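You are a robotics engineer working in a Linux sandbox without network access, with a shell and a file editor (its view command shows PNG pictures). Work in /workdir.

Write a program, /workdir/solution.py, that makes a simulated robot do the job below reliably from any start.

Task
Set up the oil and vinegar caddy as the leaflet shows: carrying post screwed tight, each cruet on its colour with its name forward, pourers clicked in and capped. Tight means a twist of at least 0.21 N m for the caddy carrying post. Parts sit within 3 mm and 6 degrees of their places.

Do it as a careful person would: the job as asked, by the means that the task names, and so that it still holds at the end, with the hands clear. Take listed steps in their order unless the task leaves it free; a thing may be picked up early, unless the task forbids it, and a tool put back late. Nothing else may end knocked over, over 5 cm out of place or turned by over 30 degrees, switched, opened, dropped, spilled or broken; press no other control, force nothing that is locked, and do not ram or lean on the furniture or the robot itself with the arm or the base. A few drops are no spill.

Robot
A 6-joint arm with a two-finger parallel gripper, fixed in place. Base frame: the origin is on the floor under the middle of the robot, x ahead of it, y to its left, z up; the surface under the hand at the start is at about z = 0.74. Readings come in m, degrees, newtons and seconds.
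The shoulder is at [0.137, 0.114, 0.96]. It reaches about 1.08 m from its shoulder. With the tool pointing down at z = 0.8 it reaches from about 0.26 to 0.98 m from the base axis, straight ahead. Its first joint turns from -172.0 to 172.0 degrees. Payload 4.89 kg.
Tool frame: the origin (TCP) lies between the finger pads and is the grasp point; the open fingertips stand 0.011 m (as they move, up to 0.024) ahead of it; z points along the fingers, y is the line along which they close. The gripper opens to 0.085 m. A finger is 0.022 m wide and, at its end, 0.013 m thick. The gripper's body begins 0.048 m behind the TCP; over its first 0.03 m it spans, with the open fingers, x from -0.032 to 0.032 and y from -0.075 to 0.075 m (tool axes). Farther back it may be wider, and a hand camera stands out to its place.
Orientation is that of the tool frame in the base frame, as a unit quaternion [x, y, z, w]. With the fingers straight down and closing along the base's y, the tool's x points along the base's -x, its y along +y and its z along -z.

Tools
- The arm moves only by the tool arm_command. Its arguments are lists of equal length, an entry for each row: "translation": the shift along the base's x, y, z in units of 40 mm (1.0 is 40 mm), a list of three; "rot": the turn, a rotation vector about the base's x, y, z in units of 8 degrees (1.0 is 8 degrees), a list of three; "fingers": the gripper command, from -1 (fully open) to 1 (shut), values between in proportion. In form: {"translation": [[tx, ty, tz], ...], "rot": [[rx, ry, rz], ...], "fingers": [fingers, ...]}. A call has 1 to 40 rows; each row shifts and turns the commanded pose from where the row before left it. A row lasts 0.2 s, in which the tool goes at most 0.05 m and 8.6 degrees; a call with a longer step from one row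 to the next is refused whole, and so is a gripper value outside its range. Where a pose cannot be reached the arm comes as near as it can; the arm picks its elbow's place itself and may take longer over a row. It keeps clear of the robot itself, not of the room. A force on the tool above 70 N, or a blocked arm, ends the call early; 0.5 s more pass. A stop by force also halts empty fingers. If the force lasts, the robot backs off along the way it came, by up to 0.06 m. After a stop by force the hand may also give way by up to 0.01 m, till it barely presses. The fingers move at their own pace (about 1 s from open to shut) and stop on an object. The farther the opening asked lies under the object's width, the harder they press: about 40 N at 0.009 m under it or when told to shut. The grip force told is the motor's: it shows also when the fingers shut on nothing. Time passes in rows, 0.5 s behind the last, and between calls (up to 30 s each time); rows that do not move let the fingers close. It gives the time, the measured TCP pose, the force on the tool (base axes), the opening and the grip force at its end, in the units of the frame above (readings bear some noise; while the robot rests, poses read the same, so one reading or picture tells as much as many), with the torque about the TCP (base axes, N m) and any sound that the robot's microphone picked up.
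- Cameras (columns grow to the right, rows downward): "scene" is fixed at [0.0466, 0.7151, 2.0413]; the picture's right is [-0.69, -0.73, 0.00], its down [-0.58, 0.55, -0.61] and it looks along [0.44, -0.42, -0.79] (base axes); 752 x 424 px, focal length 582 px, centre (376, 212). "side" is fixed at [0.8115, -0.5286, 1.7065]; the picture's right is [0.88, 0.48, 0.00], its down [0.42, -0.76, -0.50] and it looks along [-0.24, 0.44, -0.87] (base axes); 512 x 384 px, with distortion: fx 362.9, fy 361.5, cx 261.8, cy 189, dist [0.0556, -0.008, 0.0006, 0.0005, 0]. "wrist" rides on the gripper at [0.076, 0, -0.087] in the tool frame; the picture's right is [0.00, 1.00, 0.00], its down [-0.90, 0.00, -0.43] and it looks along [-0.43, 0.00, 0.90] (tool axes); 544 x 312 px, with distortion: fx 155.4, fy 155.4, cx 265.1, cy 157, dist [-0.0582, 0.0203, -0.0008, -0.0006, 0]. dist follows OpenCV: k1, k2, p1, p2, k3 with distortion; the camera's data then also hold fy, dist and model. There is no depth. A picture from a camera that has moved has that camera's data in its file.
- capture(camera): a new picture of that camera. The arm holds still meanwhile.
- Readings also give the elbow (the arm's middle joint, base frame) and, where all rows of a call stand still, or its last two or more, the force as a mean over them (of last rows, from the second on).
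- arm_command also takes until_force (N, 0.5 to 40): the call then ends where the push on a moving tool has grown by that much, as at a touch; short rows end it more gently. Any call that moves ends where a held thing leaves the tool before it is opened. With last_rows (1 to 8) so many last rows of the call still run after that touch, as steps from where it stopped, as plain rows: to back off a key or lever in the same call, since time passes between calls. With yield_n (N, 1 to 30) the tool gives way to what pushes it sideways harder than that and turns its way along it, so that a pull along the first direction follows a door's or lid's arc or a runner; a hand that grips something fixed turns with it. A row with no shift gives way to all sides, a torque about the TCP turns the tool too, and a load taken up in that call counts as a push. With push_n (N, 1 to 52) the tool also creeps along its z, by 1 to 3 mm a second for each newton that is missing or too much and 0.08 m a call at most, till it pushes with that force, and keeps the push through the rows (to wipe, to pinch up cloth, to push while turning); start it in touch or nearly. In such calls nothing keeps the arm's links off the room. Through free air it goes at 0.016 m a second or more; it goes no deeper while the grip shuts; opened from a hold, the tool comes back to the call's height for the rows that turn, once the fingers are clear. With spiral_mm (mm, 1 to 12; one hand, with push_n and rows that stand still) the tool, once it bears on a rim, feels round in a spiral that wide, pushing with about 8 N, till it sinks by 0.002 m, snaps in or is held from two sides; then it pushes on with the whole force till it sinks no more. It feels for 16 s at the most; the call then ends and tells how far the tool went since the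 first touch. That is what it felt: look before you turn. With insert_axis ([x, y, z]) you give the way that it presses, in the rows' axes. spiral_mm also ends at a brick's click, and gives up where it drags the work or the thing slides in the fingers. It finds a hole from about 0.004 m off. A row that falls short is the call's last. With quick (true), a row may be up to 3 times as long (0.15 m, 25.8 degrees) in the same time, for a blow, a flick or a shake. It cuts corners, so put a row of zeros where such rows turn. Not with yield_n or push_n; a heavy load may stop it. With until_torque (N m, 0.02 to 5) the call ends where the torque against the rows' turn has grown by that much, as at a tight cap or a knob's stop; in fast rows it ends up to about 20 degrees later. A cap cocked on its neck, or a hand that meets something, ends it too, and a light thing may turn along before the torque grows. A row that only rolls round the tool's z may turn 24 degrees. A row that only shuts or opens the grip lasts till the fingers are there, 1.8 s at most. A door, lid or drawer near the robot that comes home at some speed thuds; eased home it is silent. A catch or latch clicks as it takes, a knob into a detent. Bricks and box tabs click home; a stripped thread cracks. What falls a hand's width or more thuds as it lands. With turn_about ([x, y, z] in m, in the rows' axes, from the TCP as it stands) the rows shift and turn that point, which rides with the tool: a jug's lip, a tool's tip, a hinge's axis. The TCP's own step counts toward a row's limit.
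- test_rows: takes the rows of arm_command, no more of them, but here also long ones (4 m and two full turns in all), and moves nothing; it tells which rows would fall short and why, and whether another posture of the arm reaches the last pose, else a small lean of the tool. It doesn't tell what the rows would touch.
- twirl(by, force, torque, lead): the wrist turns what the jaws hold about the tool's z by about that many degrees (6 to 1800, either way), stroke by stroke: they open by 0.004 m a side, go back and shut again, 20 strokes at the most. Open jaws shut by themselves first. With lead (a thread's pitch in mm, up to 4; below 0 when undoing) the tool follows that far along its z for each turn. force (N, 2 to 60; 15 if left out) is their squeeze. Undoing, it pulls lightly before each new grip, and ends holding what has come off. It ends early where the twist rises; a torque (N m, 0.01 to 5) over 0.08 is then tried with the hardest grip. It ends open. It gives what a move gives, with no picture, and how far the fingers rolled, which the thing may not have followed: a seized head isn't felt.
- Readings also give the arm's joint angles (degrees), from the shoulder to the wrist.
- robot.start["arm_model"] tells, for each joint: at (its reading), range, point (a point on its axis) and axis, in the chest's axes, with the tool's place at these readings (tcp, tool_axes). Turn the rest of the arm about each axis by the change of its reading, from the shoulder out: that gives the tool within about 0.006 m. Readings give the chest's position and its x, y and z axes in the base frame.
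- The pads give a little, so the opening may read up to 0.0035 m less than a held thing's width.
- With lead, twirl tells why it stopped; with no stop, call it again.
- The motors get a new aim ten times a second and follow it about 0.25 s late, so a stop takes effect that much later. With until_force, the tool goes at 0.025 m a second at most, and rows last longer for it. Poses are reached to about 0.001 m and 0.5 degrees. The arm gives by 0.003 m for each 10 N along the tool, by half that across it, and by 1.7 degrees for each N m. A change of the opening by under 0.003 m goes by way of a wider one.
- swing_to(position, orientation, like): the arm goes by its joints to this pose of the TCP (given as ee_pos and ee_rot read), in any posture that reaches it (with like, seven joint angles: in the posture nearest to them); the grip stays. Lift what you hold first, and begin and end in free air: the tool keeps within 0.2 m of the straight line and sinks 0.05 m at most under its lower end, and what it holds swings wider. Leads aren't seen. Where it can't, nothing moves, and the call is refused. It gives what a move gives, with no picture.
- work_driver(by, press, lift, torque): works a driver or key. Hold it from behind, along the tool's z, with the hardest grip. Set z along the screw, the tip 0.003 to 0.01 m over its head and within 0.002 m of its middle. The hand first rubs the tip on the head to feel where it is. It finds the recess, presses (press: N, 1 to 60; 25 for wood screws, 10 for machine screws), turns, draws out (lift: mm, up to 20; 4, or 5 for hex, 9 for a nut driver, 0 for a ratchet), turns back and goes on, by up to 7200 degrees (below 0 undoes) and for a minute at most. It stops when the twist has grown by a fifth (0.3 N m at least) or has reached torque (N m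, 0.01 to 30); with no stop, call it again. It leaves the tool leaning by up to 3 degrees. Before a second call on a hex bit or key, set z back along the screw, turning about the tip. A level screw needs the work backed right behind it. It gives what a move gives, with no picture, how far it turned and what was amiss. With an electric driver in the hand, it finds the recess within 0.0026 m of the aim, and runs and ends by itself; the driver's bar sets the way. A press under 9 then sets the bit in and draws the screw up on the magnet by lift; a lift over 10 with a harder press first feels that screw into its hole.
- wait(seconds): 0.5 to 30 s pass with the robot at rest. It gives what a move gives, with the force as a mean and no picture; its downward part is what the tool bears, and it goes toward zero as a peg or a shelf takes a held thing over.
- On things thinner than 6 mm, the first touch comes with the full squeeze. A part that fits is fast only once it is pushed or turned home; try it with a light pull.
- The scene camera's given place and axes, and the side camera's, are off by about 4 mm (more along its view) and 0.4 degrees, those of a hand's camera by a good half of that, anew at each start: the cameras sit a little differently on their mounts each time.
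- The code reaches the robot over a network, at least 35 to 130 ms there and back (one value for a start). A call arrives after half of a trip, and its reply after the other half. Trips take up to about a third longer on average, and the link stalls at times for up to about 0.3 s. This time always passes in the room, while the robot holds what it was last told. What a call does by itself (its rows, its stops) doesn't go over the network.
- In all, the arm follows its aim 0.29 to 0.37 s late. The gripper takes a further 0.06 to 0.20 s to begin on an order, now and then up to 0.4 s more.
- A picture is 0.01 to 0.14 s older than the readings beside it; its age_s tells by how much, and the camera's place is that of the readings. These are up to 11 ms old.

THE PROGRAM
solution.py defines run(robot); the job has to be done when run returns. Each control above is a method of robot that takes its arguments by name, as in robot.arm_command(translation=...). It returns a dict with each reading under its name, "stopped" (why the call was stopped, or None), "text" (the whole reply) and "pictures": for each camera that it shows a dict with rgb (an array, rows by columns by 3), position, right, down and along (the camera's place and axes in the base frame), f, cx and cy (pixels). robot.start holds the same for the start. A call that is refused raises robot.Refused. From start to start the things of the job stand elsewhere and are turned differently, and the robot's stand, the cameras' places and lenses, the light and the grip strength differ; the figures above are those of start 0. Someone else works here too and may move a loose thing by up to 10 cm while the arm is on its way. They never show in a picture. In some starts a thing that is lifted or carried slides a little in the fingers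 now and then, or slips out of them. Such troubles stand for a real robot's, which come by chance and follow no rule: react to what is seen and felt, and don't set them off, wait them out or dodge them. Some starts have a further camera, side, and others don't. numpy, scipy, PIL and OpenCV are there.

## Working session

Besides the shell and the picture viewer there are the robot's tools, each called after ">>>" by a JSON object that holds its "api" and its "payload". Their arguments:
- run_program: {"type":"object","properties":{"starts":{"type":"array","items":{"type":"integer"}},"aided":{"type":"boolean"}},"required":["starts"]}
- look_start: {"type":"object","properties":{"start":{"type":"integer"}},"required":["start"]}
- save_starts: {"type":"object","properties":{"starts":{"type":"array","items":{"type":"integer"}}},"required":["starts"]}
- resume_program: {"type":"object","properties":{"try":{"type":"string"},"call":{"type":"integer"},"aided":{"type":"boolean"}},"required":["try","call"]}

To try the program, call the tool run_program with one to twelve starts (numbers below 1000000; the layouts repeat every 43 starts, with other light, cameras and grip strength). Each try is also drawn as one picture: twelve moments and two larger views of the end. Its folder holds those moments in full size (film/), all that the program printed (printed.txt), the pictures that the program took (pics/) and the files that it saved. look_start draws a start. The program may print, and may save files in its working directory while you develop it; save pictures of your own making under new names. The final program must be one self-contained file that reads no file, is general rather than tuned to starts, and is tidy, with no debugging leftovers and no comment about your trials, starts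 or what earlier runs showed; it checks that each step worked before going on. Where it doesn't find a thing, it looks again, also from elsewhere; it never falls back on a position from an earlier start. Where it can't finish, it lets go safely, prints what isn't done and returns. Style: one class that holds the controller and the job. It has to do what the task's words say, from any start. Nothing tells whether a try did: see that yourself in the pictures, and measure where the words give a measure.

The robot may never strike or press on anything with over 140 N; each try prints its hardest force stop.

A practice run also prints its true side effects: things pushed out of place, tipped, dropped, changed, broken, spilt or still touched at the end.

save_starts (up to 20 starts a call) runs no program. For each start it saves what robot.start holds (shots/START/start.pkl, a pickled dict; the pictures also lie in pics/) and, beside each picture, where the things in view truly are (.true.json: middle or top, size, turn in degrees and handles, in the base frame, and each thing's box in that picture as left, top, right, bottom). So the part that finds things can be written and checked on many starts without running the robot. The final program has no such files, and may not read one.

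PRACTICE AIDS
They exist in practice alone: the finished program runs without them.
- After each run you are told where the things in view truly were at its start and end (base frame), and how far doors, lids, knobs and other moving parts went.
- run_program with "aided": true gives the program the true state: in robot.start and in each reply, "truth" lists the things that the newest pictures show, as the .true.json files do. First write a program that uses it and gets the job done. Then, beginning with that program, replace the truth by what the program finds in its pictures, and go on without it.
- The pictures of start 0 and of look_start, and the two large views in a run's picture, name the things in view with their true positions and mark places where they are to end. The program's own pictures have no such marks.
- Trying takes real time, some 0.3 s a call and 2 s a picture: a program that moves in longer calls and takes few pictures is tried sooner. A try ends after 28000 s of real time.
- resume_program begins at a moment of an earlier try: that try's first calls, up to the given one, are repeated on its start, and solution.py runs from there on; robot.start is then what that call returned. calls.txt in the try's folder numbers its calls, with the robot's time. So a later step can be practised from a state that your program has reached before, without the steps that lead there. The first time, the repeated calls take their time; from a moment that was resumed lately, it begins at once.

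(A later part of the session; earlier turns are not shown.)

```bash
cd /workdir && cat src/c_arm.py
```

```text
class Caddy:
    """The controller and the job. A step that doesn't work raises RuntimeError and is tried afresh."""

    def __init__(self, robot):
        self.robot, self.clicked, self.begun = robot, False, set()
        self.troubles = RuntimeError, ValueError, IndexError, cv2.error, robot.Refused
        self.note(robot.start)
        self.pos, self.rot = self.seen_pos, self.seen_rot
        self.opening = OPEN
        self.floor = TABLE_HEIGHT
        self.eye_error = np.zeros(6)
        self.wood = self.base = self.table = self.held = self.in_hand = None
        self.fixtures, self.cradles, self.loose, self.mounted, self.survey_views = [], [], [], [], []
        model = robot.start["arm_model"]
        points, axes = np.array(model["point"]), np.array(model["axis"])
        links = np.diff(points[[1, 3, 4]], axis=0)
        self.upper_arm, self.forearm = np.linalg.norm(np.cross(links, axes[1]), axis=1)
        self.side = (points[5] - points[0]) @ axes[1]
        self.wrist = abs((points[6] - points[5]) @ axes[5])
        self.hand_length = (model["tcp"] - points[5]) @ axes[6]
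        self.shoulder = robot.start["chest position"] + np.r_[points[0, :2], points[1, 2]]

    # ---- The arm ----

    def note(self, reply):
        self.reply = reply
        self.clicked |= "snap" in reply["text"]
        self.seen_pos = np.array(reply["ee_pos"], float)
        self.seen_rot = Rotation.from_quat(reply["ee_rot"]).as_matrix()

    def posture(self, pos, rot):
        """For tool poses: how far the arm overreaches, the last joint's angle, and points on the outer links."""
        wrist = pos - self.hand_length * rot[..., 2] - self.shoulder
        swing = np.arctan2(wrist[..., 1], wrist[..., 0]) - np.arcsin(
            self.side / np.maximum(np.linalg.norm(wrist[..., :2], axis=-1), self.side))
        normal = np.stack([-np.sin(swing), np.cos(swing), np.zeros_like(swing)], axis=-1)
        knuckle = wrist + self.wrist * unit(np.cross(normal, rot[..., 2]))
        arm_end = knuckle - self.side * normal
        excess = np.linalg.norm(arm_end, axis=-1) - (self.upper_arm + self.forearm - 0.012)
        roll = np.arctan2((np.cross(normal, rot[..., 1]) * rot[..., 2]).sum(-1), (normal * rot[..., 1]).sum(-1))
        return excess, np.degrees(roll), self.shoulder + np.stack([wrist, knuckle, arm_end], axis=-2)

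    def within_reach(self, pos, rot):
        """The positions, drawn toward the shoulder as far as the arm needs."""
        for _ in range(4):
            excess = np.maximum(self.posture(pos, rot)[0] + 0.001, 0)
            pos = pos - unit(flat(pos - self.shoulder)) * 1.1 * excess[..., None]
        return pos

    def can_reach(self, pos, rot):
        excess, roll, _ = self.posture(pos, rot)
        return (excess < 0) & (abs(roll) < 169) & (np.linalg.norm(pos[..., :2] - self.shoulder[:2], axis=-1) > 0.26)

    def clearance(self, scene, pos, rot, opening, limit, load=None):
        """The gap between the obstacles and the hand, its load and the wrist, up to a limit."""
        points = hand_of(round(opening / MM))[1]
        if load is not None:
            points = np.r_[points, world(load, skin_of(load.kind))]
        return min(distance(scene, points @ rot.T + pos, limit),
                   distance(scene, self.posture(pos, rot)[2], limit + 0.065) - 0.065)

    def send(self, positions, rotations, **options):
        """Runs through poses, one to a row. Returns whether a force or twist that was asked for ended it.

        self.pos and self.rot estimate the arm's aim; they lean toward the readings, as the rows drift."""
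        for first in range(0, len(positions), 40):
            places = np.r_[[self.pos], positions[first:first + 40]]
            frames = np.r_[[self.rot], rotations[first:first + 40]]
            shifts = np.diff(places, axis=0)
            self.note(self.robot.arm_command(
                translation=(shifts / 0.04).tolist(),
                rot=(rotvec(frames[1:] @ frames[:-1].transpose(0, 2, 1)) / 8).tolist(),
                fingers=[1 - 2 * self.opening / OPEN] * len(shifts), **options))
            self.pos, self.rot = places[-1], frames[-1]
            stop = self.reply["stopped"] or ""
            fell_short = "out of reach" in self.reply["text"]
            if stop or fell_short or "push_n" in options:
                self.pos, self.rot = self.seen_pos, self.seen_rot
            elif shifts.any():
                trust = 0.7 if abs(shifts).max() < 0.0035 else 0.4
                self.pos = self.pos + trust * (self.seen_pos - self.pos)
                self.rot = turn(rotvec(self.seen_rot @ self.rot.T), 0.4) @ self.rot
            if stop and not fell_short and "until_force" in options:
                way = unit(places[-1] - places[0])
                self.pos, self.rot = places[0] + way * ((self.seen_pos - places[0]) @ way), frames[-1]
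            if self.held and ("left the tool" in stop or self.reply["gripper_width"] < self.in_hand.width - 0.005):
                raise RuntimeError(f"the {self.held.kind} slipped out of the fingers")
            if fell_short or "passed its limit" in stop or (stop and not options):
                raise RuntimeError(f"the arm stopped short ({stop or 'out of reach'})")
            if stop:
                return True
        return False

    def stay(self, rows=1, **options):
        return self.send([self.pos] * rows, [self.rot] * rows, **options)

    @staticmethod
    def sweep(start, end, twist, step):
        """Poses from one pose to another: a turn by twist about the vertical, blended with what remains."""
        rest = rotvec(turn(UP, -twist) @ end[1] @ start[1].T)
        rows = int(max(np.linalg.norm(end[0] - start[0]) / step, np.hypot(twist, np.linalg.norm(rest)) / 7.5)) + 1
        shares = np.arange(1, rows + 1)[:, None] / rows
        return start[0] + shares * (end[0] - start[0]), turn(shares * UP, twist) @ turn(shares * rest, 1) @ start[1]

    def glide(self, pos, rot=None, step=0.02, **options):
        """Goes straight to a pose nearby."""
        rot = self.rot if rot is None else rot
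        twist = wrap(heading(rot[:, 1]) - heading(self.rot[:, 1]))
        positions, rotations = self.sweep((self.pos, self.rot), (pos, rot), twist, step)
        return self.send(self.within_reach(positions, rotations), rotations, **options)

    def clear_heights(self, scene, line, frames, lowest, opening):
        """For each pose of a line, the least height that keeps the hand clear of the scene; None if one has none."""
        margin, levels = 0.018 if self.held else 0.014, np.arange(lowest, max(lowest, 1.25) + MM, 0.015)
        level, heights = 0, []
        for place, frame in zip(line, frames):
            def clear(index):
                pos = self.within_reach(np.r_[place[:2], levels[index]], frame)
                return self.clearance(scene, pos, frame, opening, margin + MM, self.in_hand) > margin

            while self.held and level > 0 and clear(level - 1):
                level -= 1
            level = next(filter(clear, range(level, len(levels))), None)
            if level is None:
                return None
            heights.append(levels[level])
        return np.array(heights)

    def route(self, pos, rot, via=None):
        """Rows that lead up, across and down to a pose, or None. A load follows the lie of things under it."""
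        things, scene = obstacles(self.room()), obstacles(self.room() + self.clutter(self.fitted("rail", 0)))
        twist, start = wrap(heading(rot[:, 1]) - heading(self.rot[:, 1])), (self.pos, self.rot)
        opening = max(self.opening, self.reply["gripper_width"])
        for way in (twist, twist - 360 * np.sign(twist)):
            legs = [([self.pos], [self.rot]), self.sweep(start, (pos if via is None else via, rot), way, 0.03)]
            line, frames = joined(legs if via is None else legs + [self.sweep((via, rot), (pos, rot), 0, 0.03)])
            rolls = self.posture(self.within_reach(line, frames), frames)[1]
            if abs(rolls[1:]).max() > 173 or abs(np.diff(rolls)).max() > 60:
                continue
            heights = self.clear_heights(scene, line, frames, (min if self.held else max)(self.pos[2], pos[2]), opening)
            if heights is None:
                continue
            heights[[0, -1]] = np.maximum(heights, line[:, 2])[[0, -1]]
            rows_apart = np.maximum(abs(np.subtract.outer(*[np.arange(len(line))] * 2)) - 1, 0)
            line[:, 2] = (heights - (0.03 if self.held else 0) * rows_apart).max(1)
            rise = self.sweep(start, (line[0], self.rot), 0, 0.03)
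            descent = self.sweep((line[-1], rot), (pos, rot), 0, 0.03)
            if all(self.clearance(things, self.within_reach(place, rot), rot, opening, MM, self.in_hand) > 0
                   for place in descent[0][:-1]):
                line, frames = joined([rise, (line, frames), ([line[-1]], [rot]), descent, ([pos], [rot])])
                return self.within_reach(line, frames), frames
        return None

    def travel(self, pos, rot):
        """Goes to a pose. A load takes the way that keeps it lowest and well inside the table's edges."""
        def risk(rows):
            outside = sum(~covers(self.table, rows[0], edge) for edge in (0.04, 0.09))
            return np.sum(rows[0][:, 2] - self.pos[2] + 0.05 + 0.1 * outside)

        vias = np.r_[pos[:2], self.pos[2]] + np.r_[circle(90, 0, count=8), circle(150, 0, count=10)]
        vias = vias[self.can_reach(vias, rot)] if self.held else []
        routes = list(filter(None, [self.route(pos, rot, via) for via in [None, *vias]]))
        if not routes:
            raise RuntimeError("there is no clear way for the hand")
        self.send(*(min(routes, key=risk) if self.held else routes[0]))

    def set_fingers(self, opening):
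        self.opening = opening
        self.stay()

    # ---- Looking ----

    def clutter(self, tall=False):
        """The space over the table and the base in which something may stand that wasn't seen there.

        A load stays low; it only passes over the height of the parts that weren't found."""
        unseen = max(map(length_of, self.missing()), default=0.012)
        top = self.floor + (unseen if self.held else CADDY_HEIGHT if tall else length_of("post"))
        stacks = [thing("stack", self.base.pos, self.base.rot)] if self.fitted("rail", 0) and not self.held else []
        return [thing("clutter", [0.7, 0, top], turn(UP, 90))] + stacks

    def carried(self):
        """The held thing where it is now."""
        return thing(self.held.kind, self.seen_pos + self.seen_rot @ self.in_hand.pos, self.seen_rot @ self.in_hand.rot,
                     self.held.colour)

    def snap(self):
        reply = self.robot.capture(camera="wrist")
        self.clicked |= "snap" in reply["text"]
        view = make_view(reply["pictures"]["wrist"], self.eye_error)
        hand = SimpleNamespace(solids=hand_of(round(self.reply["gripper_width"] / MM))[0], pos=self.seen_pos,
                               rot=self.seen_rot)
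        view.free &= ~cover(view, [hand], 3 if self.eye_error.any() else 8)
        if self.wood is not None:
            add_tones(view, self.wood)
        return view

    def look(self, points, eyes, yaw=None, yaw_slack=150.0):
        """Takes a picture of the points, from as near to one of the wished places as the arm can safely get."""
        points, eyes = np.atleast_2d(points), np.atleast_2d(eyes)
        yaw = heading(self.rot[:, 1]) - 90 if yaw is None else yaw
        index, turns, tilts, lifts = np.array(list(product(
            range(len(eyes)), range(-180, 180, 15), (0, 12, 25, 38), (0, 0.025, 0.05, 0.09, 0.14, 0.2)))).T
        wishes, rots = eyes[index.astype(int)], pointing(yaw + turns, tilts)
        places = self.within_reach(wishes + np.outer(lifts, UP) - rots @ CAMERA, rots)
        cameras = places + rots @ CAMERA
        rays = (points - cameras[:, None]) @ rots @ CAMERA_AXES.T
        across, down = np.moveaxis(rays[..., :2] / np.maximum(rays[..., 2:], 0.02), -1, 0)
        outside = np.maximum(abs(across) - 1.1, 0) + np.maximum(abs(down + 0.42) - 0.4, 0)
        others = [item for item in self.room() if distance(obstacles([item]), points, 0.01) > 0.002]
        screened = np.array([hidden(obstacles(others).planes, eye, points).mean() for eye in eyes])
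        cost = (np.linalg.norm(cameras - wishes, axis=1) / 0.03 + 15 * outside.mean(1) + abs(down.mean(1) + 0.35)
                + abs(turns) / yaw_slack + tilts / 50 + 5 * screened[index.astype(int)])
        scene = obstacles(self.room() + self.clutter())
        usable = self.can_reach(places, rots) & (places[:, 2] > self.floor + 0.15)
        for choice in np.flatnonzero(usable)[np.argsort(cost[usable])][:600]:
            if self.clearance(scene, places[choice], rots[choice], self.opening, 0.02) > 0.015:
                rows = self.route(places[choice], rots[choice])
                if rows is not None:
                    self.send(*rows)
                    return self.snap()
        raise RuntimeError("there is no place to look from")

    def look_round(self, item, count):
        """Pictures of a thing from straight above and then from sides that differ, none of them along its axis."""
        middle = middle_of(item)
        points = world(item, np.outer([0, 0.5, 1], UP) * length_of(item.kind))
        views = [self.look(points, np.r_[middle[:2], max(self.floor + 0.245, points[:, 2].max() + 0.13)])]
        ring = circle(135, 0, count=12)
        ring = ring[abs(unit(ring) @ item.rot[:, 2]) < 0.75]
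        sides = np.r_[middle[:2], max(self.floor + 0.22, middle[2] + 0.14)] + ring
        while len(views) < count:
            apart = np.min([np.linalg.norm(flat(sides - view.eye), axis=1) for view in views], axis=0)
            views.append(self.look(points, sides[apart > min(0.12, 0.75 * apart.max())]))
        return views
```

```bash
cd /workdir && cat src/a_shapes.py
```

```text
"""Sets up the oil and vinegar caddy: pillars, rail, post, cruets, pourers and caps.

Every thing is a set of convex solids. The same solids serve to find it in the hand camera's
pictures, to tell what hides it, and to keep the hand clear of it.
"""
from collections import Counter
from contextlib import suppress
from functools import lru_cache
from itertools import product
from types import SimpleNamespace

import cv2
import numpy as np
from scipy.spatial import ConvexHull
from scipy.spatial.transform import Rotation

MM = 0.001
UP = np.array([0.0, 0.0, 1.0])
TABLE_HEIGHT = 0.74
OPEN, RELEASE = 0.085, 0.014
SIDES = 24

# Round parts from the foot up, in mm: (from height, to height, lower radius, upper radius, tone).
ROUND = {
    "pillar": [(0, 32, 8.6, 8.6, "dark"), (32, 40, 3.4, 3.4, "steel")],
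    "post": [(0, 14, 9.3, 9.3, "iron"), (14, 95, 5.5, 5.5, "iron"), (95, 101, 11, 15, "brown"),
             (101, 121, 15, 15, "brown"), (121, 129, 15, 10, "brown")],
    "cruet": [(0, 86, 21.5, 21.5, "own"), (86, 102, 21.5, 12.3, "own"), (102, 122, 12.3, 12.3, "own")],
    "pourer": [(0, 13, 5.3, 7.5, "dark"), (13, 19, 11.5, 11.5, "steel"), (19, 23, 11.5, 11.5, "steel"),
               (23, 48, 4.3, 2.6, "steel")],
    "cap": [(0, 24, 8.2, 8.2, "white"), (24, 29, 8.2, 4.5, "white")],
}
SMALL = ("cap", "pillar", "pourer")
# Flat things: length, width and thickness in mm.
FLAT = {"base": (368, 80, 22), "rail": (360, 58, 7), "holder": (220, 106, 18), "table": (1160, 575, 0)}
TABLE = FLAT["table"][:2]
# Places along the base in mm, from left to right as seen from its front.
DISCS = {"green": -127, "yellow": -60, "blue": 60, "red": 127}
PINS = (-168, 168)
DISC_RADIUS, HOLE_RADIUS = 26, 23.3
# The holder's holes and its pin, and the height of the cradle on which the rail comes, in mm.
HOLDER_HOLES, HOLDER_PIN = [(x, -30) for x in (-82.5, -27.5, 27.5, 82.5)], (-60, 29)
CRADLE_HEIGHT = 14
# The leaflet's half width, how far it leans back and its height, in mm.
LEAFLET = (210, 155, 260)
# Paint colours as (log red/green, log green/blue).
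PAINTS = {"green": (-0.18, 0.60), "yellow": (0.15, 0.92), "blue": (-0.26, -0.36), "red": (0.78, 0.02)}
# The print on the cruets: the heights of its two lines and of blank strips beside them, in mm, and the
# density of each line's ink every 2 degrees across the front.
LINES, BLANKS = ((61, 71), (50, 56)), ((74, 80), (43, 47))
OIL, VINEGAR = "13444554466567885210", "1355566666666666666666666666665321"
NAMES = {
    "green": ("000599963249999679996222469986446999999534999964321000", OIL),
    "yellow": ("001577652256554247534664554332345553266336634742475000", OIL),
    "blue": ("000013799999879999864579986679987789996479997432100000", VINEGAR),
    "red": ("014776676457776556534566655566655676556765675676555310", VINEGAR),
}
# Where to grip, in mm: the height on a standing and on a lying part, its width there, and how far the
# fingertips go past that height.
GRIPS = {
    "pillar": (22, 22, 17.5, 10),
    "post": (111, 111, 30, 10),
    "cruet": (114, 113, 24.5, 9),
    "pourer": (20.5, 24, 23.5, 3.5),
    "cap": (16, 19, 16.5, 8),
}
# The middle and the width of the rail's web between two holes, and heights of the fingertips over its foot, in mm.
WEB, RAIL_BITES = (93.5, 26), (-9.5, -2, 2.5)
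# Other places at which a lying part can be moved, in mm: (height, width).
OTHER_GRIPS = {"post": [(70, 11), (38, 11), (7, 18.6)], "cruet": [(65, 43), (30, 43)]}
# How far each part slides in or on, in mm, and the push that seats it, in N.
FITS = {"pillar": (14, 10), "rail": (18, 10), "post": (7, 8), "cruet": (39, 8), "pourer": (14, 15), "cap": (23, 6)}
# How much higher than its seat a part is set in, before it is screwed or pressed home, in mm.
PROUD = {"post": 4.3, "pourer": 3}
# Heights of the seated parts' feet over the base's foot, in mm.
SEATS = {"pillar": 22, "rail": 54, "post": 61, "cruet": 22, "pourer": 130, "cap": 155}
# The leaflet's steps in their order: (part, the colour that it belongs to, its place along the base).
STEPS = ([("pillar", None, at) for at in PINS] + [("rail", None, 0), ("post", None, 0)]
         + [(kind, colour, at) for kind in ("cruet", "pourer", "cap") for colour, at in DISCS.items()])
CADDY_HEIGHT = 195 * MM
# The twist that the post has to take, in N m: well over the 0.21 asked for.
TWIST = 0.32
CAMERA = np.array([0.076, 0.0, -0.087])
CAMERA_AXES = np.array([[0, 1, 0], [-0.903, 0, -0.43], [-0.43, 0, 0.903]])
YAWS = np.arange(0, 360, 10)
SLANTS, STEEP = (0, -12, 12, -22, 22, -32, 32, -42, 42), (-47, 47, -52, 52, -58, 58)
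TRIES = 8


def describe(step):
    kind, colour, at = step
    side = "" if at == 0 else "left " if at < 0 else "right "
    return f"the {colour} {kind}" if colour else f"the {side}{kind}"


def unit(vector):
    return vector / np.maximum(np.linalg.norm(vector, axis=-1, keepdims=True), 1e-12)


def ramp(value, start, end):
    return np.clip((value - start) / (end - start), 0, 1)


def turn(axis, degrees):
    return Rotation.from_rotvec(np.asarray(axis, float) * np.radians(degrees)).as_matrix()


def rotvec(rot):
    return Rotation.from_matrix(rot).as_rotvec(degrees=True)


def wrap(degrees):
    return (degrees + 180) % 360 - 180


def heading(vector):
    return np.degrees(np.arctan2(vector[1], vector[0]))


def flat(vector):
    return vector * [1, 1, 0]


def pointing(yaws, tilts):
    """Tool frames with the fingers down: the camera faces back along the yaw, and they tilt away from it."""
    angles = np.stack(np.broadcast_arrays(180 - np.asarray(tilts, float), yaws), axis=-1)
    return Rotation.from_euler("yz", angles, degrees=True).as_matrix()


def joined(legs):
    """The positions and the frames of several runs of poses, one after the other."""
    return [np.concatenate(rows) for rows in zip(*legs)]


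def circle(radius, z, x=0.0, y=0.0, count=SIDES):
    angles = np.arange(count) * 2 * np.pi / count
    return np.c_[x + radius * np.cos(angles), y + radius * np.sin(angles), np.full(count, z)] * MM


def rectangle(x0, x1, y0, y1, z):
    return np.array([[x0, y0, z], [x1, y0, z], [x1, y1, z], [x0, y1, z]]) * MM


def solid(lower, upper):
    """The convex solid between two rings: its corners and a fixed number of bounding planes."""
    corners = np.r_[lower, upper]
    planes = np.unique(ConvexHull(corners).equations.round(5), axis=0)
    return SimpleNamespace(corners=corners, planes=np.resize(planes, (SIDES + 2, 4)))


def block(x0, x1, y0, y1, z0, z1):
    return solid(rectangle(x0, x1, y0, y1, z0), rectangle(x0, x1, y0, y1, z1))


def peg(radius, z0, z1, x=0.0, y=0.0):
    return solid(circle(radius, z0, x, y), circle(radius, z1, x, y))


def subdivide(ring, spacing):
    """Points along a closed polygon, and the index of the side that each lies on."""
    steps = np.roll(ring, -1, axis=0) - ring
    ends = np.r_[0, np.cumsum(np.linalg.norm(steps, axis=1))]
    count = max(int(ends[-1] / spacing), 4)
    along = (np.arange(count) + 0.5) * ends[-1] / count
    side = np.searchsorted(ends, along) - 1
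    return side, (along - ends[side]) / np.diff(ends)[side]


def between(ring, side, share):
    return ring[side] + share[:, None] * (np.roll(ring, -1, axis=0) - ring)[side]


def skin(body, spacing):
    """Points spread over a solid's surface."""
    lower, upper = np.split(body.corners, 2)
    levels = int(np.linalg.norm(upper - lower, axis=1).max() / spacing) + 2
    rings = [lower + share * (upper - lower) for share in np.linspace(0, 1, levels)]
    for ring in (lower, upper):
        middle = ring.mean(0)
        levels = int(np.linalg.norm(ring - middle, axis=1).min() / spacing) + 1
        rings += [middle + share * (ring - middle) for share in (np.arange(levels) + 0.3) / levels]
    corners = [ring for ring in rings if len(ring) == 4]
    return np.concatenate(corners + [between(ring, *subdivide(ring, spacing)) for ring in rings])


@lru_cache(maxsize=None)
def solids_of(kind):
    if kind in ROUND:
        return [solid(circle(r0, h0), circle(r1, h1)) for h0, h1, r0, r1, _ in ROUND[kind]]
    if kind == "leaflet":
        half, lean, height = LEAFLET
        return [solid(rectangle(-half, half, 0, lean + 60, 0), rectangle(-half, half, lean, lean + 5, height))]
    if kind == "table":
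        return [block(-TABLE[0] / 2, TABLE[0] / 2, -TABLE[1] / 2, TABLE[1] / 2, -30, 0)]
    if kind == "clutter":
        return [block(-900, 900, -700, 700, -200, 0)]
    if kind == "stack":
        length, width, _ = FLAT["base"]
        return [block(-length / 2, length / 2, -width / 2, width / 2, 0, CADDY_HEIGHT / MM)]
    if kind == "wall":
        return [block(-1500, 1500, 0, 300, -100, 1200)]
    if kind == "studs":
        top = FLAT["base"][2]
        return [peg(9, top, top + 32), peg(3, top + 32, top + 50)] + [peg(3.7, top, top + 14, x) for x in PINS]
    if kind == "cradle":
        bars = [block(x - 8, x + 8, y0, y1, 0, CRADLE_HEIGHT + lip) for x in (-100, 100)
                for y0, y1, lip in ((-36, -30, 3), (-30, 30, 0), (30, 36, 3))]
        return [block(-100, 100, -8, 8, 0, CRADLE_HEIGHT)] + bars
    length, width, top = FLAT[kind]
    extras = {"base": solids_of("studs"), "holder": [peg(3.5, top, top + 12, *HOLDER_PIN)]}
    return [block(-length / 2, length / 2, -width / 2, width / 2, 0, top)] + extras.get(kind, [])


@lru_cache(maxsize=None)
def edges_of(kind):
    """A flat thing's upper edges: points, outward normals, and how deep the wall under each goes."""
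    if kind == "leaflet":
        half, lean, height = LEAFLET
        ring = np.array([[-half, 0, 0], [half, 0, 0], [half, lean, height], [-half, lean, height]]) * MM
        rings = [(ring, 0)]
    else:
        length, width, top = FLAT[kind]
        rings = [(rectangle(-length / 2, length / 2, -width / 2, width / 2, top), top * (kind == "rail"))]
        if kind == "base":
            rings += [(circle(DISC_RADIUS, top, x, count=48), 0) for x in DISCS.values()]
        if kind == "rail":
            rings += [(circle(HOLE_RADIUS, top, x, count=48)[::-1], top) for x in DISCS.values()]
        if kind == "holder":
            rings += [(circle(8.5, top, *hole), 0) for hole in HOLDER_HOLES]
    points, tangents, depths = [], [], []
    for ring, depth in rings:
        side, share = subdivide(ring, (8 if len(ring) == 4 else 3) * MM)
        points.append(between(ring, side, share))
        tangents.append(unit(np.roll(ring, -1, axis=0) - ring)[side])
        depths.append(np.full(len(side), depth * MM))
    return np.concatenate(points), np.concatenate(tangents), np.concatenate(depths)


def tones_of(kind, standing):
    """The tones of a round part's sections. A standing pourer's collar hides its stopper and mirrors the table."""
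    return ["grey", None, "steel", "steel"] if kind == "pourer" and standing else [row[4] for row in ROUND[kind]]


@lru_cache(maxsize=None)
def probes_of(kind, standing):
    """Points inside a round part, section by section: (tone, points, share of its outline's area)."""
    groups = []
    for (h0, h1, r0, r1, _), tone in zip(ROUND[kind], tones_of(kind, standing)):
        area = (h1 - h0 + 0.5 * r1) * (r0 + r1)
        index = np.arange(int(np.clip(area / 20, 6, 40)))
        level = (index + 0.5) / len(index)
        radius = (r0 + level * (r1 - r0)) * np.sqrt((index * 0.755 + 0.3) % 1) * 0.9
        points = np.c_[radius * np.cos(index * 2.4), radius * np.sin(index * 2.4), h0 + level * (h1 - h0)]
        if tone:
            groups.append((tone, points * MM, area))
    return groups


def length_of(kind):
    return ROUND[kind][-1][1] * MM


def fingertip_reach(opening):
    """How far the fingertips stand ahead of the TCP."""
    return -0.033 + np.sqrt(0.0572 ** 2 - (opening / 2 - 0.0055) ** 2)


@lru_cache(maxsize=None)
def hand_of(opening_mm):
    """The hand in the tool frame: the solids that the camera sees, and points all over it."""
    inner, tip = opening_mm / 2, fingertip_reach(opening_mm * MM) / MM
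    fingers, links = [], []
    for mirror in ([1, 1, 1], [1, -1, 1]):
        fingers.append(solid(rectangle(-11, 11, inner, inner + 13, tip) * mirror,
                             rectangle(-11.5, 11.5, inner, inner + 16, tip - 38) * mirror))
        links.append(solid(rectangle(-15, 15, inner, inner + 31, tip - 38) * mirror,
                           rectangle(-19, 19, min(inner, 20), 76, -47) * mirror))
    palm = [block(-19, 19, -76, 76, -100, -47), block(-32, 32, -42, 42, -100, -47)]
    rest = [peg(40, -215, -100), block(-56, -30, -19, 19, -122, -83), block(30, 99, -18, 18, -128, -82),
            peg(62, -300, -205)]
    points = [skin(body, spacing * MM) for bodies, spacing in ((fingers, 4.5), (links, 8), (palm + rest[:3], 12),
                                                               (rest[3:], 25)) for body in bodies]
    return fingers + links + palm, np.concatenate(points)


def lowest_point(rot, opening):
    """The height of the hand's lowest point over the TCP; its body counts as 4 mm lower than it is."""
    points = hand_of(round(opening / MM))[1]
    return (points @ rot[2] - 0.004 * (points[:, 2] < -0.04)).min()


def thing(kind, pos, rot, colour=None):
    """Something in the room: pos is the middle of its foot, the third column of rot its axis."""
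    return SimpleNamespace(kind=kind, solids=solids_of(kind), pos=np.array(pos, float), rot=np.array(rot, float),
                           colour=colour)


def copy_of(item):
    return thing(item.kind, item.pos, item.rot, item.colour)


def without(items, *left_out):
    return [item for item in items if all(item is not other for other in left_out)]


def world(item, points):
    return np.asarray(points) @ item.rot.T + item.pos


def local(item, points):
    return (points - item.pos) @ item.rot


def as_load(item, grasp):
    """A thing with its pose given in the frame of the tool that grips it, and its width between the pads."""
    load = thing(item.kind, (item.pos - grasp.pos) @ grasp.rot, grasp.rot.T @ item.rot, item.colour)
    load.width = grasp.width
    return load


def covers(item, points, margin=0.0):
    """Which points lie over a flat thing, by a margin."""
    return (abs(local(item, points)[..., :2]) < np.array(FLAT[item.kind][:2]) * MM / 2 - margin).all(-1)


def middle_of(item):
    return world(item, UP * (length_of(item.kind) / 2 if item.kind in ROUND else 0))


def is_standing(item):
    return item.kind not in ROUND or item.rot[2, 2] > 0.97


def obstacles(items):
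    """The planes and bounding boxes of the things' solids, in the base frame."""
    planes, corners = [np.zeros((0, SIDES + 2, 4))], []
    for item in items:
        for body in item.solids:
            normals = body.planes[:, :3] @ item.rot.T
            planes.append(np.c_[normals, body.planes[:, 3] - normals @ item.pos][None])
            corners.append(world(item, body.corners))
    return SimpleNamespace(planes=np.concatenate(planes),
                           low=np.reshape([points.min(0) for points in corners], (-1, 3)),
                           high=np.reshape([points.max(0) for points in corners], (-1, 3)))


def distance(scene, points, limit):
    """The least distance from the points to the obstacles, up to a limit; below 0 inside them."""
    least = limit
    near = ((scene.low - limit < points.max(0)) & (scene.high + limit > points.min(0))).all(1)
    for planes, low, high in zip(scene.planes[near], scene.low[near], scene.high[near]):
        close = points[points[:, 2] < high[2] + limit]
        close = close[((close > low - limit) & (close < high + limit)).all(1)]
        if len(close):
            least = min(least, (close @ planes[:, :3].T + planes[:, 3]).max(1).min())
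    return least


def hidden(planes, eye, points, spare=0.004):
    """Which points lie behind one of the solids, as seen from the eye."""
    rays = points - eye
    ends = 1 - spare / np.linalg.norm(rays, axis=1)
    result = np.zeros(len(points), bool)
    for body in planes:
        slope = rays @ body[:, :3].T
        cut = -(body[:, :3] @ eye + body[:, 3]) / np.where(slope == 0, 1e-12, slope)
        enter = np.maximum(np.where(slope < 0, cut, 0).max(1), 0)
        result |= enter < np.minimum(np.where(slope >= 0, cut, 9).min(1), ends)
    return result


@lru_cache(maxsize=None)
def skin_of(kind):
    return np.concatenate([skin(body, 6 * MM) for body in solids_of(kind)])


def pad_point(width, tilt, bite):
    """The middle, in the tool frame, of the level line across a pad that lies bite over its lowest corner."""
    half, tip = 11 * MM, fingertip_reach(width)
    sine, cosine = abs(np.sin(np.radians(tilt))), np.cos(np.radians(tilt))
    across = min(bite / max(sine, 1e-6), 2 * half)
    return np.array([np.sign(tilt) * (half - across / 2), 0, tip - (2 * bite - across * sine) / cosine / 2])
```

```bash
cd /workdir && cat dev.py mkdev.py lg.sh ed.py; diff -q src src_037; grep -n "^TRIES" solution.py sol.py
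```

```text
# ======== development hooks (not part of the final program) ========
import pickle as _pk, time as _tm, traceback as _tb
_log=open('log.txt','w'); _shots=open('shots.pk','wb'); _n=[0,0]; _truth={}
np.set_printoptions(precision=1,suppress=True,linewidth=250)
def _P(*a): print(f'[{_n[0]}|{_n[1]}]',*a,file=_log,flush=True)
class _Rb:
    def __init__(s,r): s.r=r; s.start=r.start; s.Refused=r.Refused
    def __getattr__(s,k):
        def f(**kw):
            rep=getattr(s.r,k)(**kw); _n[0]+=1
            if k=='capture':
                c=dict(rep['pictures'][kw['camera']]); j=s.job
                c.update(truth=rep.get('truth'),ee_pos=j.seen_pos,ee_rot=j.seen_rot,w=j.reply['gripper_width'],eye_error=j.eye_error,wood=j.wood,floor=j.floor,call=_n[0],subject=_truth.get('subject'),
                         items=[(i.kind,i.colour,i.pos.copy(),i.rot.copy()) for i in j.room()],held=j.held and (j.held.kind,j.held.colour,j.in_hand.pos,j.in_hand.rot),who=[x.name for x in _tb.extract_stack() if x.name in vars(Caddy)])
                _pk.dump(c,_shots); _shots.flush(); _n[1]+=1
                if rep.get('truth') is not None:
                    _truth['now']=rep['truth']
                    if j.held: _P('   held',_err(j.carried()))
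            else:
                ex=[l for l in rep['text'].split('\n') if l.split(':')[0] not in('time','ee_pos','ee_rot','force','wrist_torque','gripper_width','finger_force','joint angles','elbow','chest position','chest axes',"joints allow a turn about the tool's z of",'truth','mean force','stops so far')]
                opt={a:b for a,b in kw.items() if a not in('translation','rot','fingers')}
                if ex or (opt and k!='wait' and opt!={'until_force':6}): _P('     .',k if k!='arm_command' else '',opt,np.array(rep['ee_pos'])*1e3,'F',rep['force'],'w',rep['gripper_width'],' | '.join(l.split('; the commanded')[0] for l in ex).replace('the force on the tool changed by as much as was asked','touch').replace('the tool went since the first touch','went').replace('stopped in row 3: it sank and bears again, or is held from two sides','sank')[:300])
            return rep
        return f
def _err(p):
    T=[t for t in _truth.get('now',[]) if t['name'].split()[-1]==p.kind and (p.kind!='cruet' or p.colour in t['name'])]
    m=middle_of(p)+(p.kind=='rail')*.0035*UP+(p.kind=='base')*.036*UP; s=f"{p.kind}{'-'+p.colour if p.colour else ''}@{m*1e3} t{np.degrees(np.arccos(min(p.rot[2,2],1))):.0f} L{getattr(p,'likeness',0):.2f} S{getattr(p,'support',0):.2f}"
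    if T:
        t=min(T,key=lambda t:np.linalg.norm(t['centre']-m)); s+=f" err{(m-t['centre'])*1e3} t{t['tilt']}"
        if p.kind in('cruet','rail','base'): s+=f" dyaw {wrap(heading(p.rot[:,0])-t['yaw']):.1f}"
    return s
def _odd(p):
    T=[t for t in _truth.get('now',[]) if t['name'].split()[-1]==p.kind]
    m=middle_of(p)+(p.kind=='base')*.036*UP+(p.kind=='rail')*.0035*UP
    return not T or not is_standing(p) or min(np.linalg.norm(t['centre']-m) for t in T)>.0025
def _wrap(name,after):
    f=getattr(Caddy,name)
    def g(s,*a,**k):
        if name in('inspect','check_seat','true_up','pick'): _truth['subject']=(a[0].kind,a[0].colour,a[0].pos.copy(),a[0].rot.copy(),_n[1])
        try: r=f(s,*a,**k)
        except Exception as e:
            if name=='check_seat' and hasattr(s,'seen'): _P('   seen',_err(s.seen))
            if not getattr(e,'_s',0): _P('!!',name,repr(e),'' if type(e) is RuntimeError else _tb.format_exc(),_tb.extract_tb(e.__traceback__)[-1].name); e._s=1
            raise
        m=after(s,a,r)
        if m is not None: _P(name,m)
        return r
    setattr(Caddy,name,g)
def _sv(s,a,r):
    _truth['now']=s.robot.r.capture(camera='scene').get('truth') or []; _n[0]+=1
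    return f'{len(s.loose)} loose, fixtures {[i.kind for i in s.fixtures]} cpu {_tm.process_time():.0f}\n    '+'\n    '.join(e for p in [s.base]+s.loose for e in [_err(p)] if _odd(p))
_wrap('get_bearings',lambda s,a,r:f'eye {s.eye_error[:3]*1e3} {np.degrees(s.eye_error[3:])*10} floor {s.floor:.4f} wood {s.wood*100} {[i.kind for i in s.fixtures]}')
_wrap('survey',_sv)
_wrap('inspect',lambda s,a,r:_err(a[0]))
_wrap('pick',lambda s,a,r:f"{a[0].kind} gap {a[1].gap*1e3:.0f} tilt {np.degrees(np.arccos(min(1,-a[1].rot[2,2]))):.0f} w {s.in_hand.width*1e3:.1f} F {s.reply['finger_force']} inhand {s.in_hand.pos*1e3}")
_wrap('put_down',lambda s,a,r:f'{a[0].kind} {a[0].pos*1e3}')
_wrap('find_name',lambda s,a,r:None if r and any(a[0].colour==i.colour for i in s.mounted) else f'{r} '+_err(a[0]))
_wrap('set_in',lambda s,a,r:f'{a} hover {s.hover[0]:.2f} {s.hover[1]} click {s.clicked} fast {s.mounted[-1].fast} '+_err(s.base))
_wrap('check_seat',lambda s,a,r:f'off {(s.seen.pos-s.seat_of(a[0].kind,a[0].colour,a[0].at).pos)*1e3} '+_err(s.seen))
_wrap('make_fast',lambda s,a,r:f'{a[0].kind} click {s.clicked}')
_wrap('holds_on',lambda s,a,r:f'{r}')
_wrap('last_look',lambda s,a,r:f"{a} t {s.reply['time']}")
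_wrap('true_up',lambda s,a,r:f'{s.name_error} '+_err(a[0]))
_wrap('mount',lambda s,a,r:f"{a} t {s.reply['time']} cpu {_tm.process_time():.0f}")
_wrap('turn_in_place',lambda s,a,r:f'{s.name_error}')
_wrap('reseat',lambda s,a,r:f'{(s.carried().pos-a[0])*1e3}')
_wrap('recover',lambda s,a,r:None)
_wrap('make_room',lambda s,a,r:'')
_wrap('roll_clear',lambda s,a,r:_err(a[0]))
_wrap('stand_aside',lambda s,a,r:f'{a[0].kind} {r}')
_DROP=[]
_send=Caddy.send; _dropped=set(); _set_in=Caddy.set_in
def _set_in2(s,*a):
    _truth['step']=a; return _set_in(s,*a)
Caddy.set_in=_set_in2
def _send2(s,P,R,**o):
    names=[x.name for x in _tb.extract_stack()]
    if s.held and s.held.kind in _DROP and 'travel' in names and 'set_in' in names and _truth['step'] not in _dropped:
        _DROP.remove(s.held.kind); _dropped.add(_truth['step']); rng=np.random.default_rng(int(s.reply['time']*10)); k=int(len(P)*rng.uniform(.0,.9))
        n=min(k+4,len(P),40); k=min(k,n-1); pl=np.r_[[s.pos],P[:n]]; fr=np.r_[[s.rot],R[:n]]
        s.note(s.robot.arm_command(translation=(np.diff(pl,axis=0)/.04).tolist(),rot=(rotvec(fr[1:]@fr[:-1].transpose(0,2,1))/8).tolist(),fingers=[1.]*k+[1-2*(s.in_hand.width+.012)/OPEN]*(n-k)))
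        s.pos,s.rot=s.seen_pos,s.seen_rot
        h=s.held; _P('DROP',h.kind,k,len(P),(P[min(k+1,len(P)-1)]+R[min(k+1,len(P)-1)]@s.in_hand.pos)*1e3,'in base',local(s.base,P[min(k+1,len(P)-1)]+R[min(k+1,len(P)-1)]@s.in_hand.pos)*1e3); s.held=None; s.set_fingers(s.in_hand.width+.012); s.stay(4); s.set_fingers(0.); s.held=h
        raise RuntimeError('test drop')
    return _send(s,P,R,**o)
Caddy.send=_send2
_STOP=None
class _Done(Exception): pass
_mount=Caddy.mount
def _mount2(s,*a):
    if a[0]==_STOP: raise _Done()
    return _mount(s,*a)
Caddy.mount=_mount2
def run(robot):
    rb=_Rb(robot); job=Caddy(rb); rb.job=job
    try: job.work()
    except _Done: pass
    except Exception as e: _P('FATAL',_tb.format_exc()); print('FATAL',repr(e))
    T=robot.capture(camera='scene').get('truth')
    if T:
        b=[t for t in T if 'base' in t['name']][0]; c=np.array(b['centre'][:2]); rot=turn(UP,b['yaw'])
        on=[np.array(t['centre'][:2]) for t in T if t['name'].split()[-1] in('pillar','post') and t['centre'][2]>.78]
        pil=sorted([p for p in on if np.linalg.norm(p-c)>.1],key=lambda p:(p-c)@rot[:2,0])
        if len(pil)==2:
            c=np.mean([c]+on,0); y=heading(pil[1]-pil[0]); rot=turn(UP,y)
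            _P('END',*[f"{col} {(np.r_[t['centre'][:2]-c,0]@rot)[:2]*1e3-[DISCS[col],0]} {wrap(t['yaw']-y):.1f}" for col in DISCS for t in T if col in t['name']])
    _P('end cpu',_tm.process_time())
s=open('sol.py').read()
def pre(a,b):
    global s
    assert s.count(a)==1,a
    s=s.replace(a,b+a)
pre("        if 0 < support < 0.2:\n","        self.hover = support, (caddy[0].pos - self.base.pos) / MM\n")
pre("        offset = np.linalg.norm(seen.pos - part.pos)\n","        self.seen = seen\n")
pre("            if abs(error) > leniency * degrees","            self.name_error = round(error, 1), bool(sure), round(offset / MM, 1)\n")
open('solution.py','w').write(s+open('dev.py').read())
#!/bin/bash
# lg.sh run [regex] [max]
grep -E "${2:-!!|FATAL}" /workdir/runs/$1/log.txt | cut -c1-${W:-210} | head -${3:-60}
def sub(p,a,b,n=1):
    s=open(p).read(); assert s.count(a)>=1,(p,a); open(p,'w').write(s.replace(a,b) if n==0 else s.replace(a,b,n))
def cut(p,a,b,new):
    s=open(p).read(); i=s.index(a); j=s.index(b,i) if b else len(s); open(p,'w').write(s[:i]+new+s[j:])
A,B,C,D,E='src/a_shapes.py','src/b_vision.py','src/c_arm.py','src/d_see.py','src/e_job.py'
solution.py:87:TRIES = 3
sol.py:87:TRIES = 8
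```

>>> {"api": "run_program", "payload": {"starts": [33,38,40], "aided": true}}

```text
start 33: the program ran to its end; ended at 694 s after 314 calls; force stops 0; side effects: none; picture: runs/038_start33/film.png
truly, at the start (base frame, m): cruet caddy base middle [0.675, 0.166, 0.776], turned 87.0 degrees; black caddy pillar middle [0.722, -0.054, 0.76], turned -174.0 degrees; black caddy pillar middle [0.583, 0.106, 0.76], turned -60.0 degrees; caddy guard rail middle [0.836, 0.09, 0.757], turned -90.0 degrees; green cruet middle [0.792, 0.309, 0.801], turned -2.0 degrees; white dust cap middle [0.647, -0.06, 0.754], turned -113.0 degrees; yellow cruet middle [0.71, 0.554, 0.801], turned -140.0 degrees; white dust cap middle [0.691, -0.271, 0.754], turned -51.0 degrees; blue cruet middle [0.759, 0.462, 0.801], turned -24.0 degrees; white dust cap middle [0.691, -0.215, 0.754], turned 167.0 degrees; red cruet middle [0.877, 0.437, 0.801], turned 152.0 degrees; white dust cap middle [0.61, -0.214, 0.754], turned 2.0 degrees; caddy carrying post middle [0.708, -0.368, 0.804], turned 116.0 degrees; steel pourer middle [0.761, -0.407, 0.764], turned 1.0 degrees; steel pourer middle [1.035, -0.195, 0.764], turned 159.0 degrees; steel pourer middle [0.867, -0.128, 0.764], turned -105.0 degrees
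truly, at the end (base frame, m): cruet caddy base middle [0.675, 0.164, 0.776], turned 87.0 degrees; black caddy pillar middle [0.684, 0.331, 0.782], turned -140.0 degrees; black caddy pillar middle [0.667, -0.004, 0.782], turned -73.0 degrees; caddy guard rail middle [0.857, 0.098, 0.757], turned -71.0 degrees; green cruet middle [0.792, 0.309, 0.801], turned -2.0 degrees; white dust cap middle [0.647, -0.06, 0.754], turned -113.0 degrees; yellow cruet middle [0.71, 0.554, 0.801], turned -140.0 degrees; white dust cap middle [0.691, -0.271, 0.754], turned -51.0 degrees; blue cruet middle [0.759, 0.462, 0.801], turned -24.0 degrees; white dust cap middle [0.691, -0.215, 0.754], turned 167.0 degrees; red cruet middle [0.877, 0.437, 0.801], turned 152.0 degrees; white dust cap middle [0.61, -0.214, 0.754], turned 2.0 degrees; caddy carrying post middle [0.708, -0.368, 0.804], turned 116.0 degrees; steel pourer middle [0.761, -0.407, 0.764], turned 1.0 degrees; steel pourer middle [1.035, -0.195, 0.764], turned 159.0 degrees; steel pourer middle [0.867, -0.128, 0.764], turned -105.0 degrees
the rail: the rail doesn't go in.
the rail: the rail doesn't go in.
the rail: the rail doesn't go in.
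Stopped, as the rail didn't work in 3 tries. Not done or not checked: the rail, the post, the green cruet, the yellow cruet, the blue cruet, the red cruet, the green pourer, the yellow pourer, the blue pourer, the red pourer, the green cap, the yellow cap, the blue cap, the red cap.

start 38: the program ran to its end; ended at 1667 s after 691 calls; force stops 0; side effects: none; picture: runs/038_start38/film.png
truly, at the start (base frame, m): cruet caddy base middle [0.632, 0.054, 0.776], turned -87.0 degrees; black caddy pillar middle [0.528, -0.349, 0.76], turned -169.0 degrees; black caddy pillar middle [0.858, -0.351, 0.76], turned -127.0 degrees; caddy guard rail middle [0.745, 0.014, 0.757], turned -91.0 degrees; green cruet middle [0.838, 0.261, 0.801], turned 14.0 degrees; white dust cap middle [0.814, -0.378, 0.754], turned 66.0 degrees; yellow cruet middle [0.523, 0.054, 0.801], turned -57.0 degrees; white dust cap middle [0.807, -0.288, 0.754], turned -89.0 degrees; blue cruet middle [0.735, 0.365, 0.801], turned -87.0 degrees; white dust cap middle [0.925, -0.4, 0.754], turned 72.0 degrees; red cruet middle [0.577, 0.414, 0.801], turned 151.0 degrees; white dust cap middle [0.714, -0.229, 0.754], turned 25.0 degrees; caddy carrying post middle [0.846, -0.488, 0.804], turned 10.0 degrees; steel pourer middle [0.68, -0.169, 0.764], turned -54.0 degrees; steel pourer middle [0.624, -0.555, 0.752], turned 3.0 degrees; steel pourer middle [0.523, -0.193, 0.764], turned -133.0 degrees
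truly, at the end (base frame, m): cruet caddy base middle [0.632, 0.055, 0.776], turned -87.0 degrees; black caddy pillar middle [0.622, 0.223, 0.782], turned -115.0 degrees; black caddy pillar middle [0.642, -0.113, 0.782], turned -144.0 degrees; caddy guard rail middle [0.632, 0.055, 0.798], turned -87.0 degrees; green cruet middle [0.625, 0.182, 0.823], turned -85.0 degrees; white dust cap middle [0.635, -0.005, 0.91], turned 59.0 degrees; yellow cruet middle [0.629, 0.115, 0.823], turned -87.0 degrees; white dust cap middle [0.629, 0.116, 0.91], turned -71.0 degrees; blue cruet middle [0.635, -0.005, 0.823], turned -87.0 degrees; white dust cap middle [0.64, -0.07, 0.91], turned 55.0 degrees; red cruet middle [0.64, -0.071, 0.823], turned -87.0 degrees; white dust cap middle [0.625, 0.183, 0.91], turned 37.0 degrees; caddy carrying post middle [0.632, 0.055, 0.866], turned -7.0 degrees; steel pourer middle [0.635, -0.005, 0.894], turned -91.0 degrees; steel pourer middle [0.64, -0.071, 0.894], turned 15.0 degrees; steel pourer middle [0.625, 0.182, 0.894], turned -86.0 degrees
The caddy is set up.

start 40: the program ran to its end; ended at 275 s after 130 calls; force stops 0; side effects: none; picture: runs/038_start40/film.png
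truly, at the start (base frame, m): cruet caddy base middle [0.436, -0.222, 0.776], turned -137.0 degrees; black caddy pillar middle [0.348, -0.604, 0.76], turned -49.0 degrees; black caddy pillar middle [0.191, -0.367, 0.76], turned 142.0 degrees; caddy guard rail middle [0.557, -0.358, 0.757], turned -134.0 degrees; green cruet middle [0.718, -0.141, 0.801], turned -32.0 degrees; white dust cap middle [0.243, -0.338, 0.754], turned -14.0 degrees; yellow cruet middle [0.927, -0.147, 0.801], turned 79.0 degrees; white dust cap middle [0.485, -0.706, 0.754], turned 54.0 degrees; blue cruet middle [0.624, -0.042, 0.801], turned -40.0 degrees; white dust cap middle [0.294, -0.391, 0.754], turned -16.0 degrees; red cruet middle [0.828, -0.303, 0.801], turned -61.0 degrees; white dust cap middle [0.364, -0.432, 0.754], turned -151.0 degrees; caddy carrying post middle [0.148, -0.467, 0.804], turned -145.0 degrees; steel pourer middle [0.232, -0.404, 0.764], turned -63.0 degrees; steel pourer middle [0.164, -0.664, 0.764], turned 40.0 degrees; steel pourer middle [0.324, -0.787, 0.764], turned -60.0 degrees
truly, at the end (base frame, m): cruet caddy base middle [0.436, -0.222, 0.776], turned -137.0 degrees; black caddy pillar middle [0.348, -0.604, 0.76], turned -49.0 degrees; black caddy pillar middle [0.191, -0.367, 0.76], turned 142.0 degrees; caddy guard rail middle [0.557, -0.358, 0.757], turned -134.0 degrees; green cruet middle [0.718, -0.141, 0.801], turned -32.0 degrees; white dust cap middle [0.243, -0.338, 0.754], turned -14.0 degrees; yellow cruet middle [0.927, -0.147, 0.801], turned 79.0 degrees; white dust cap middle [0.485, -0.706, 0.754], turned 54.0 degrees; blue cruet middle [0.624, -0.042, 0.801], turned -40.0 degrees; white dust cap middle [0.294, -0.391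, 0.754], turned -16.0 degrees; red cruet middle [0.828, -0.303, 0.801], turned -61.0 degrees; white dust cap middle [0.364, -0.432, 0.754], turned -151.0 degrees; caddy carrying post middle [0.148, -0.467, 0.804], turned -145.0 degrees; steel pourer middle [0.232, -0.404, 0.764], turned -63.0 degrees; steel pourer middle [0.164, -0.664, 0.764], turned 40.0 degrees; steel pourer middle [0.324, -0.787, 0.764], turned -60.0 degrees
the left pillar: the arm stopped short (out of reach).
the left pillar: the arm stopped short (out of reach).
the left pillar: the arm stopped short (out of reach).
Stopped, as the left pillar didn't work in 3 tries. Not done or not checked: the left pillar, the right pillar, the rail, the post, the green cruet, the yellow cruet, the blue cruet, the red cruet, the green pourer, the yellow pourer, the blue pourer, the red pourer, the green cap, the yellow cap, the blue cap, the red cap.
```

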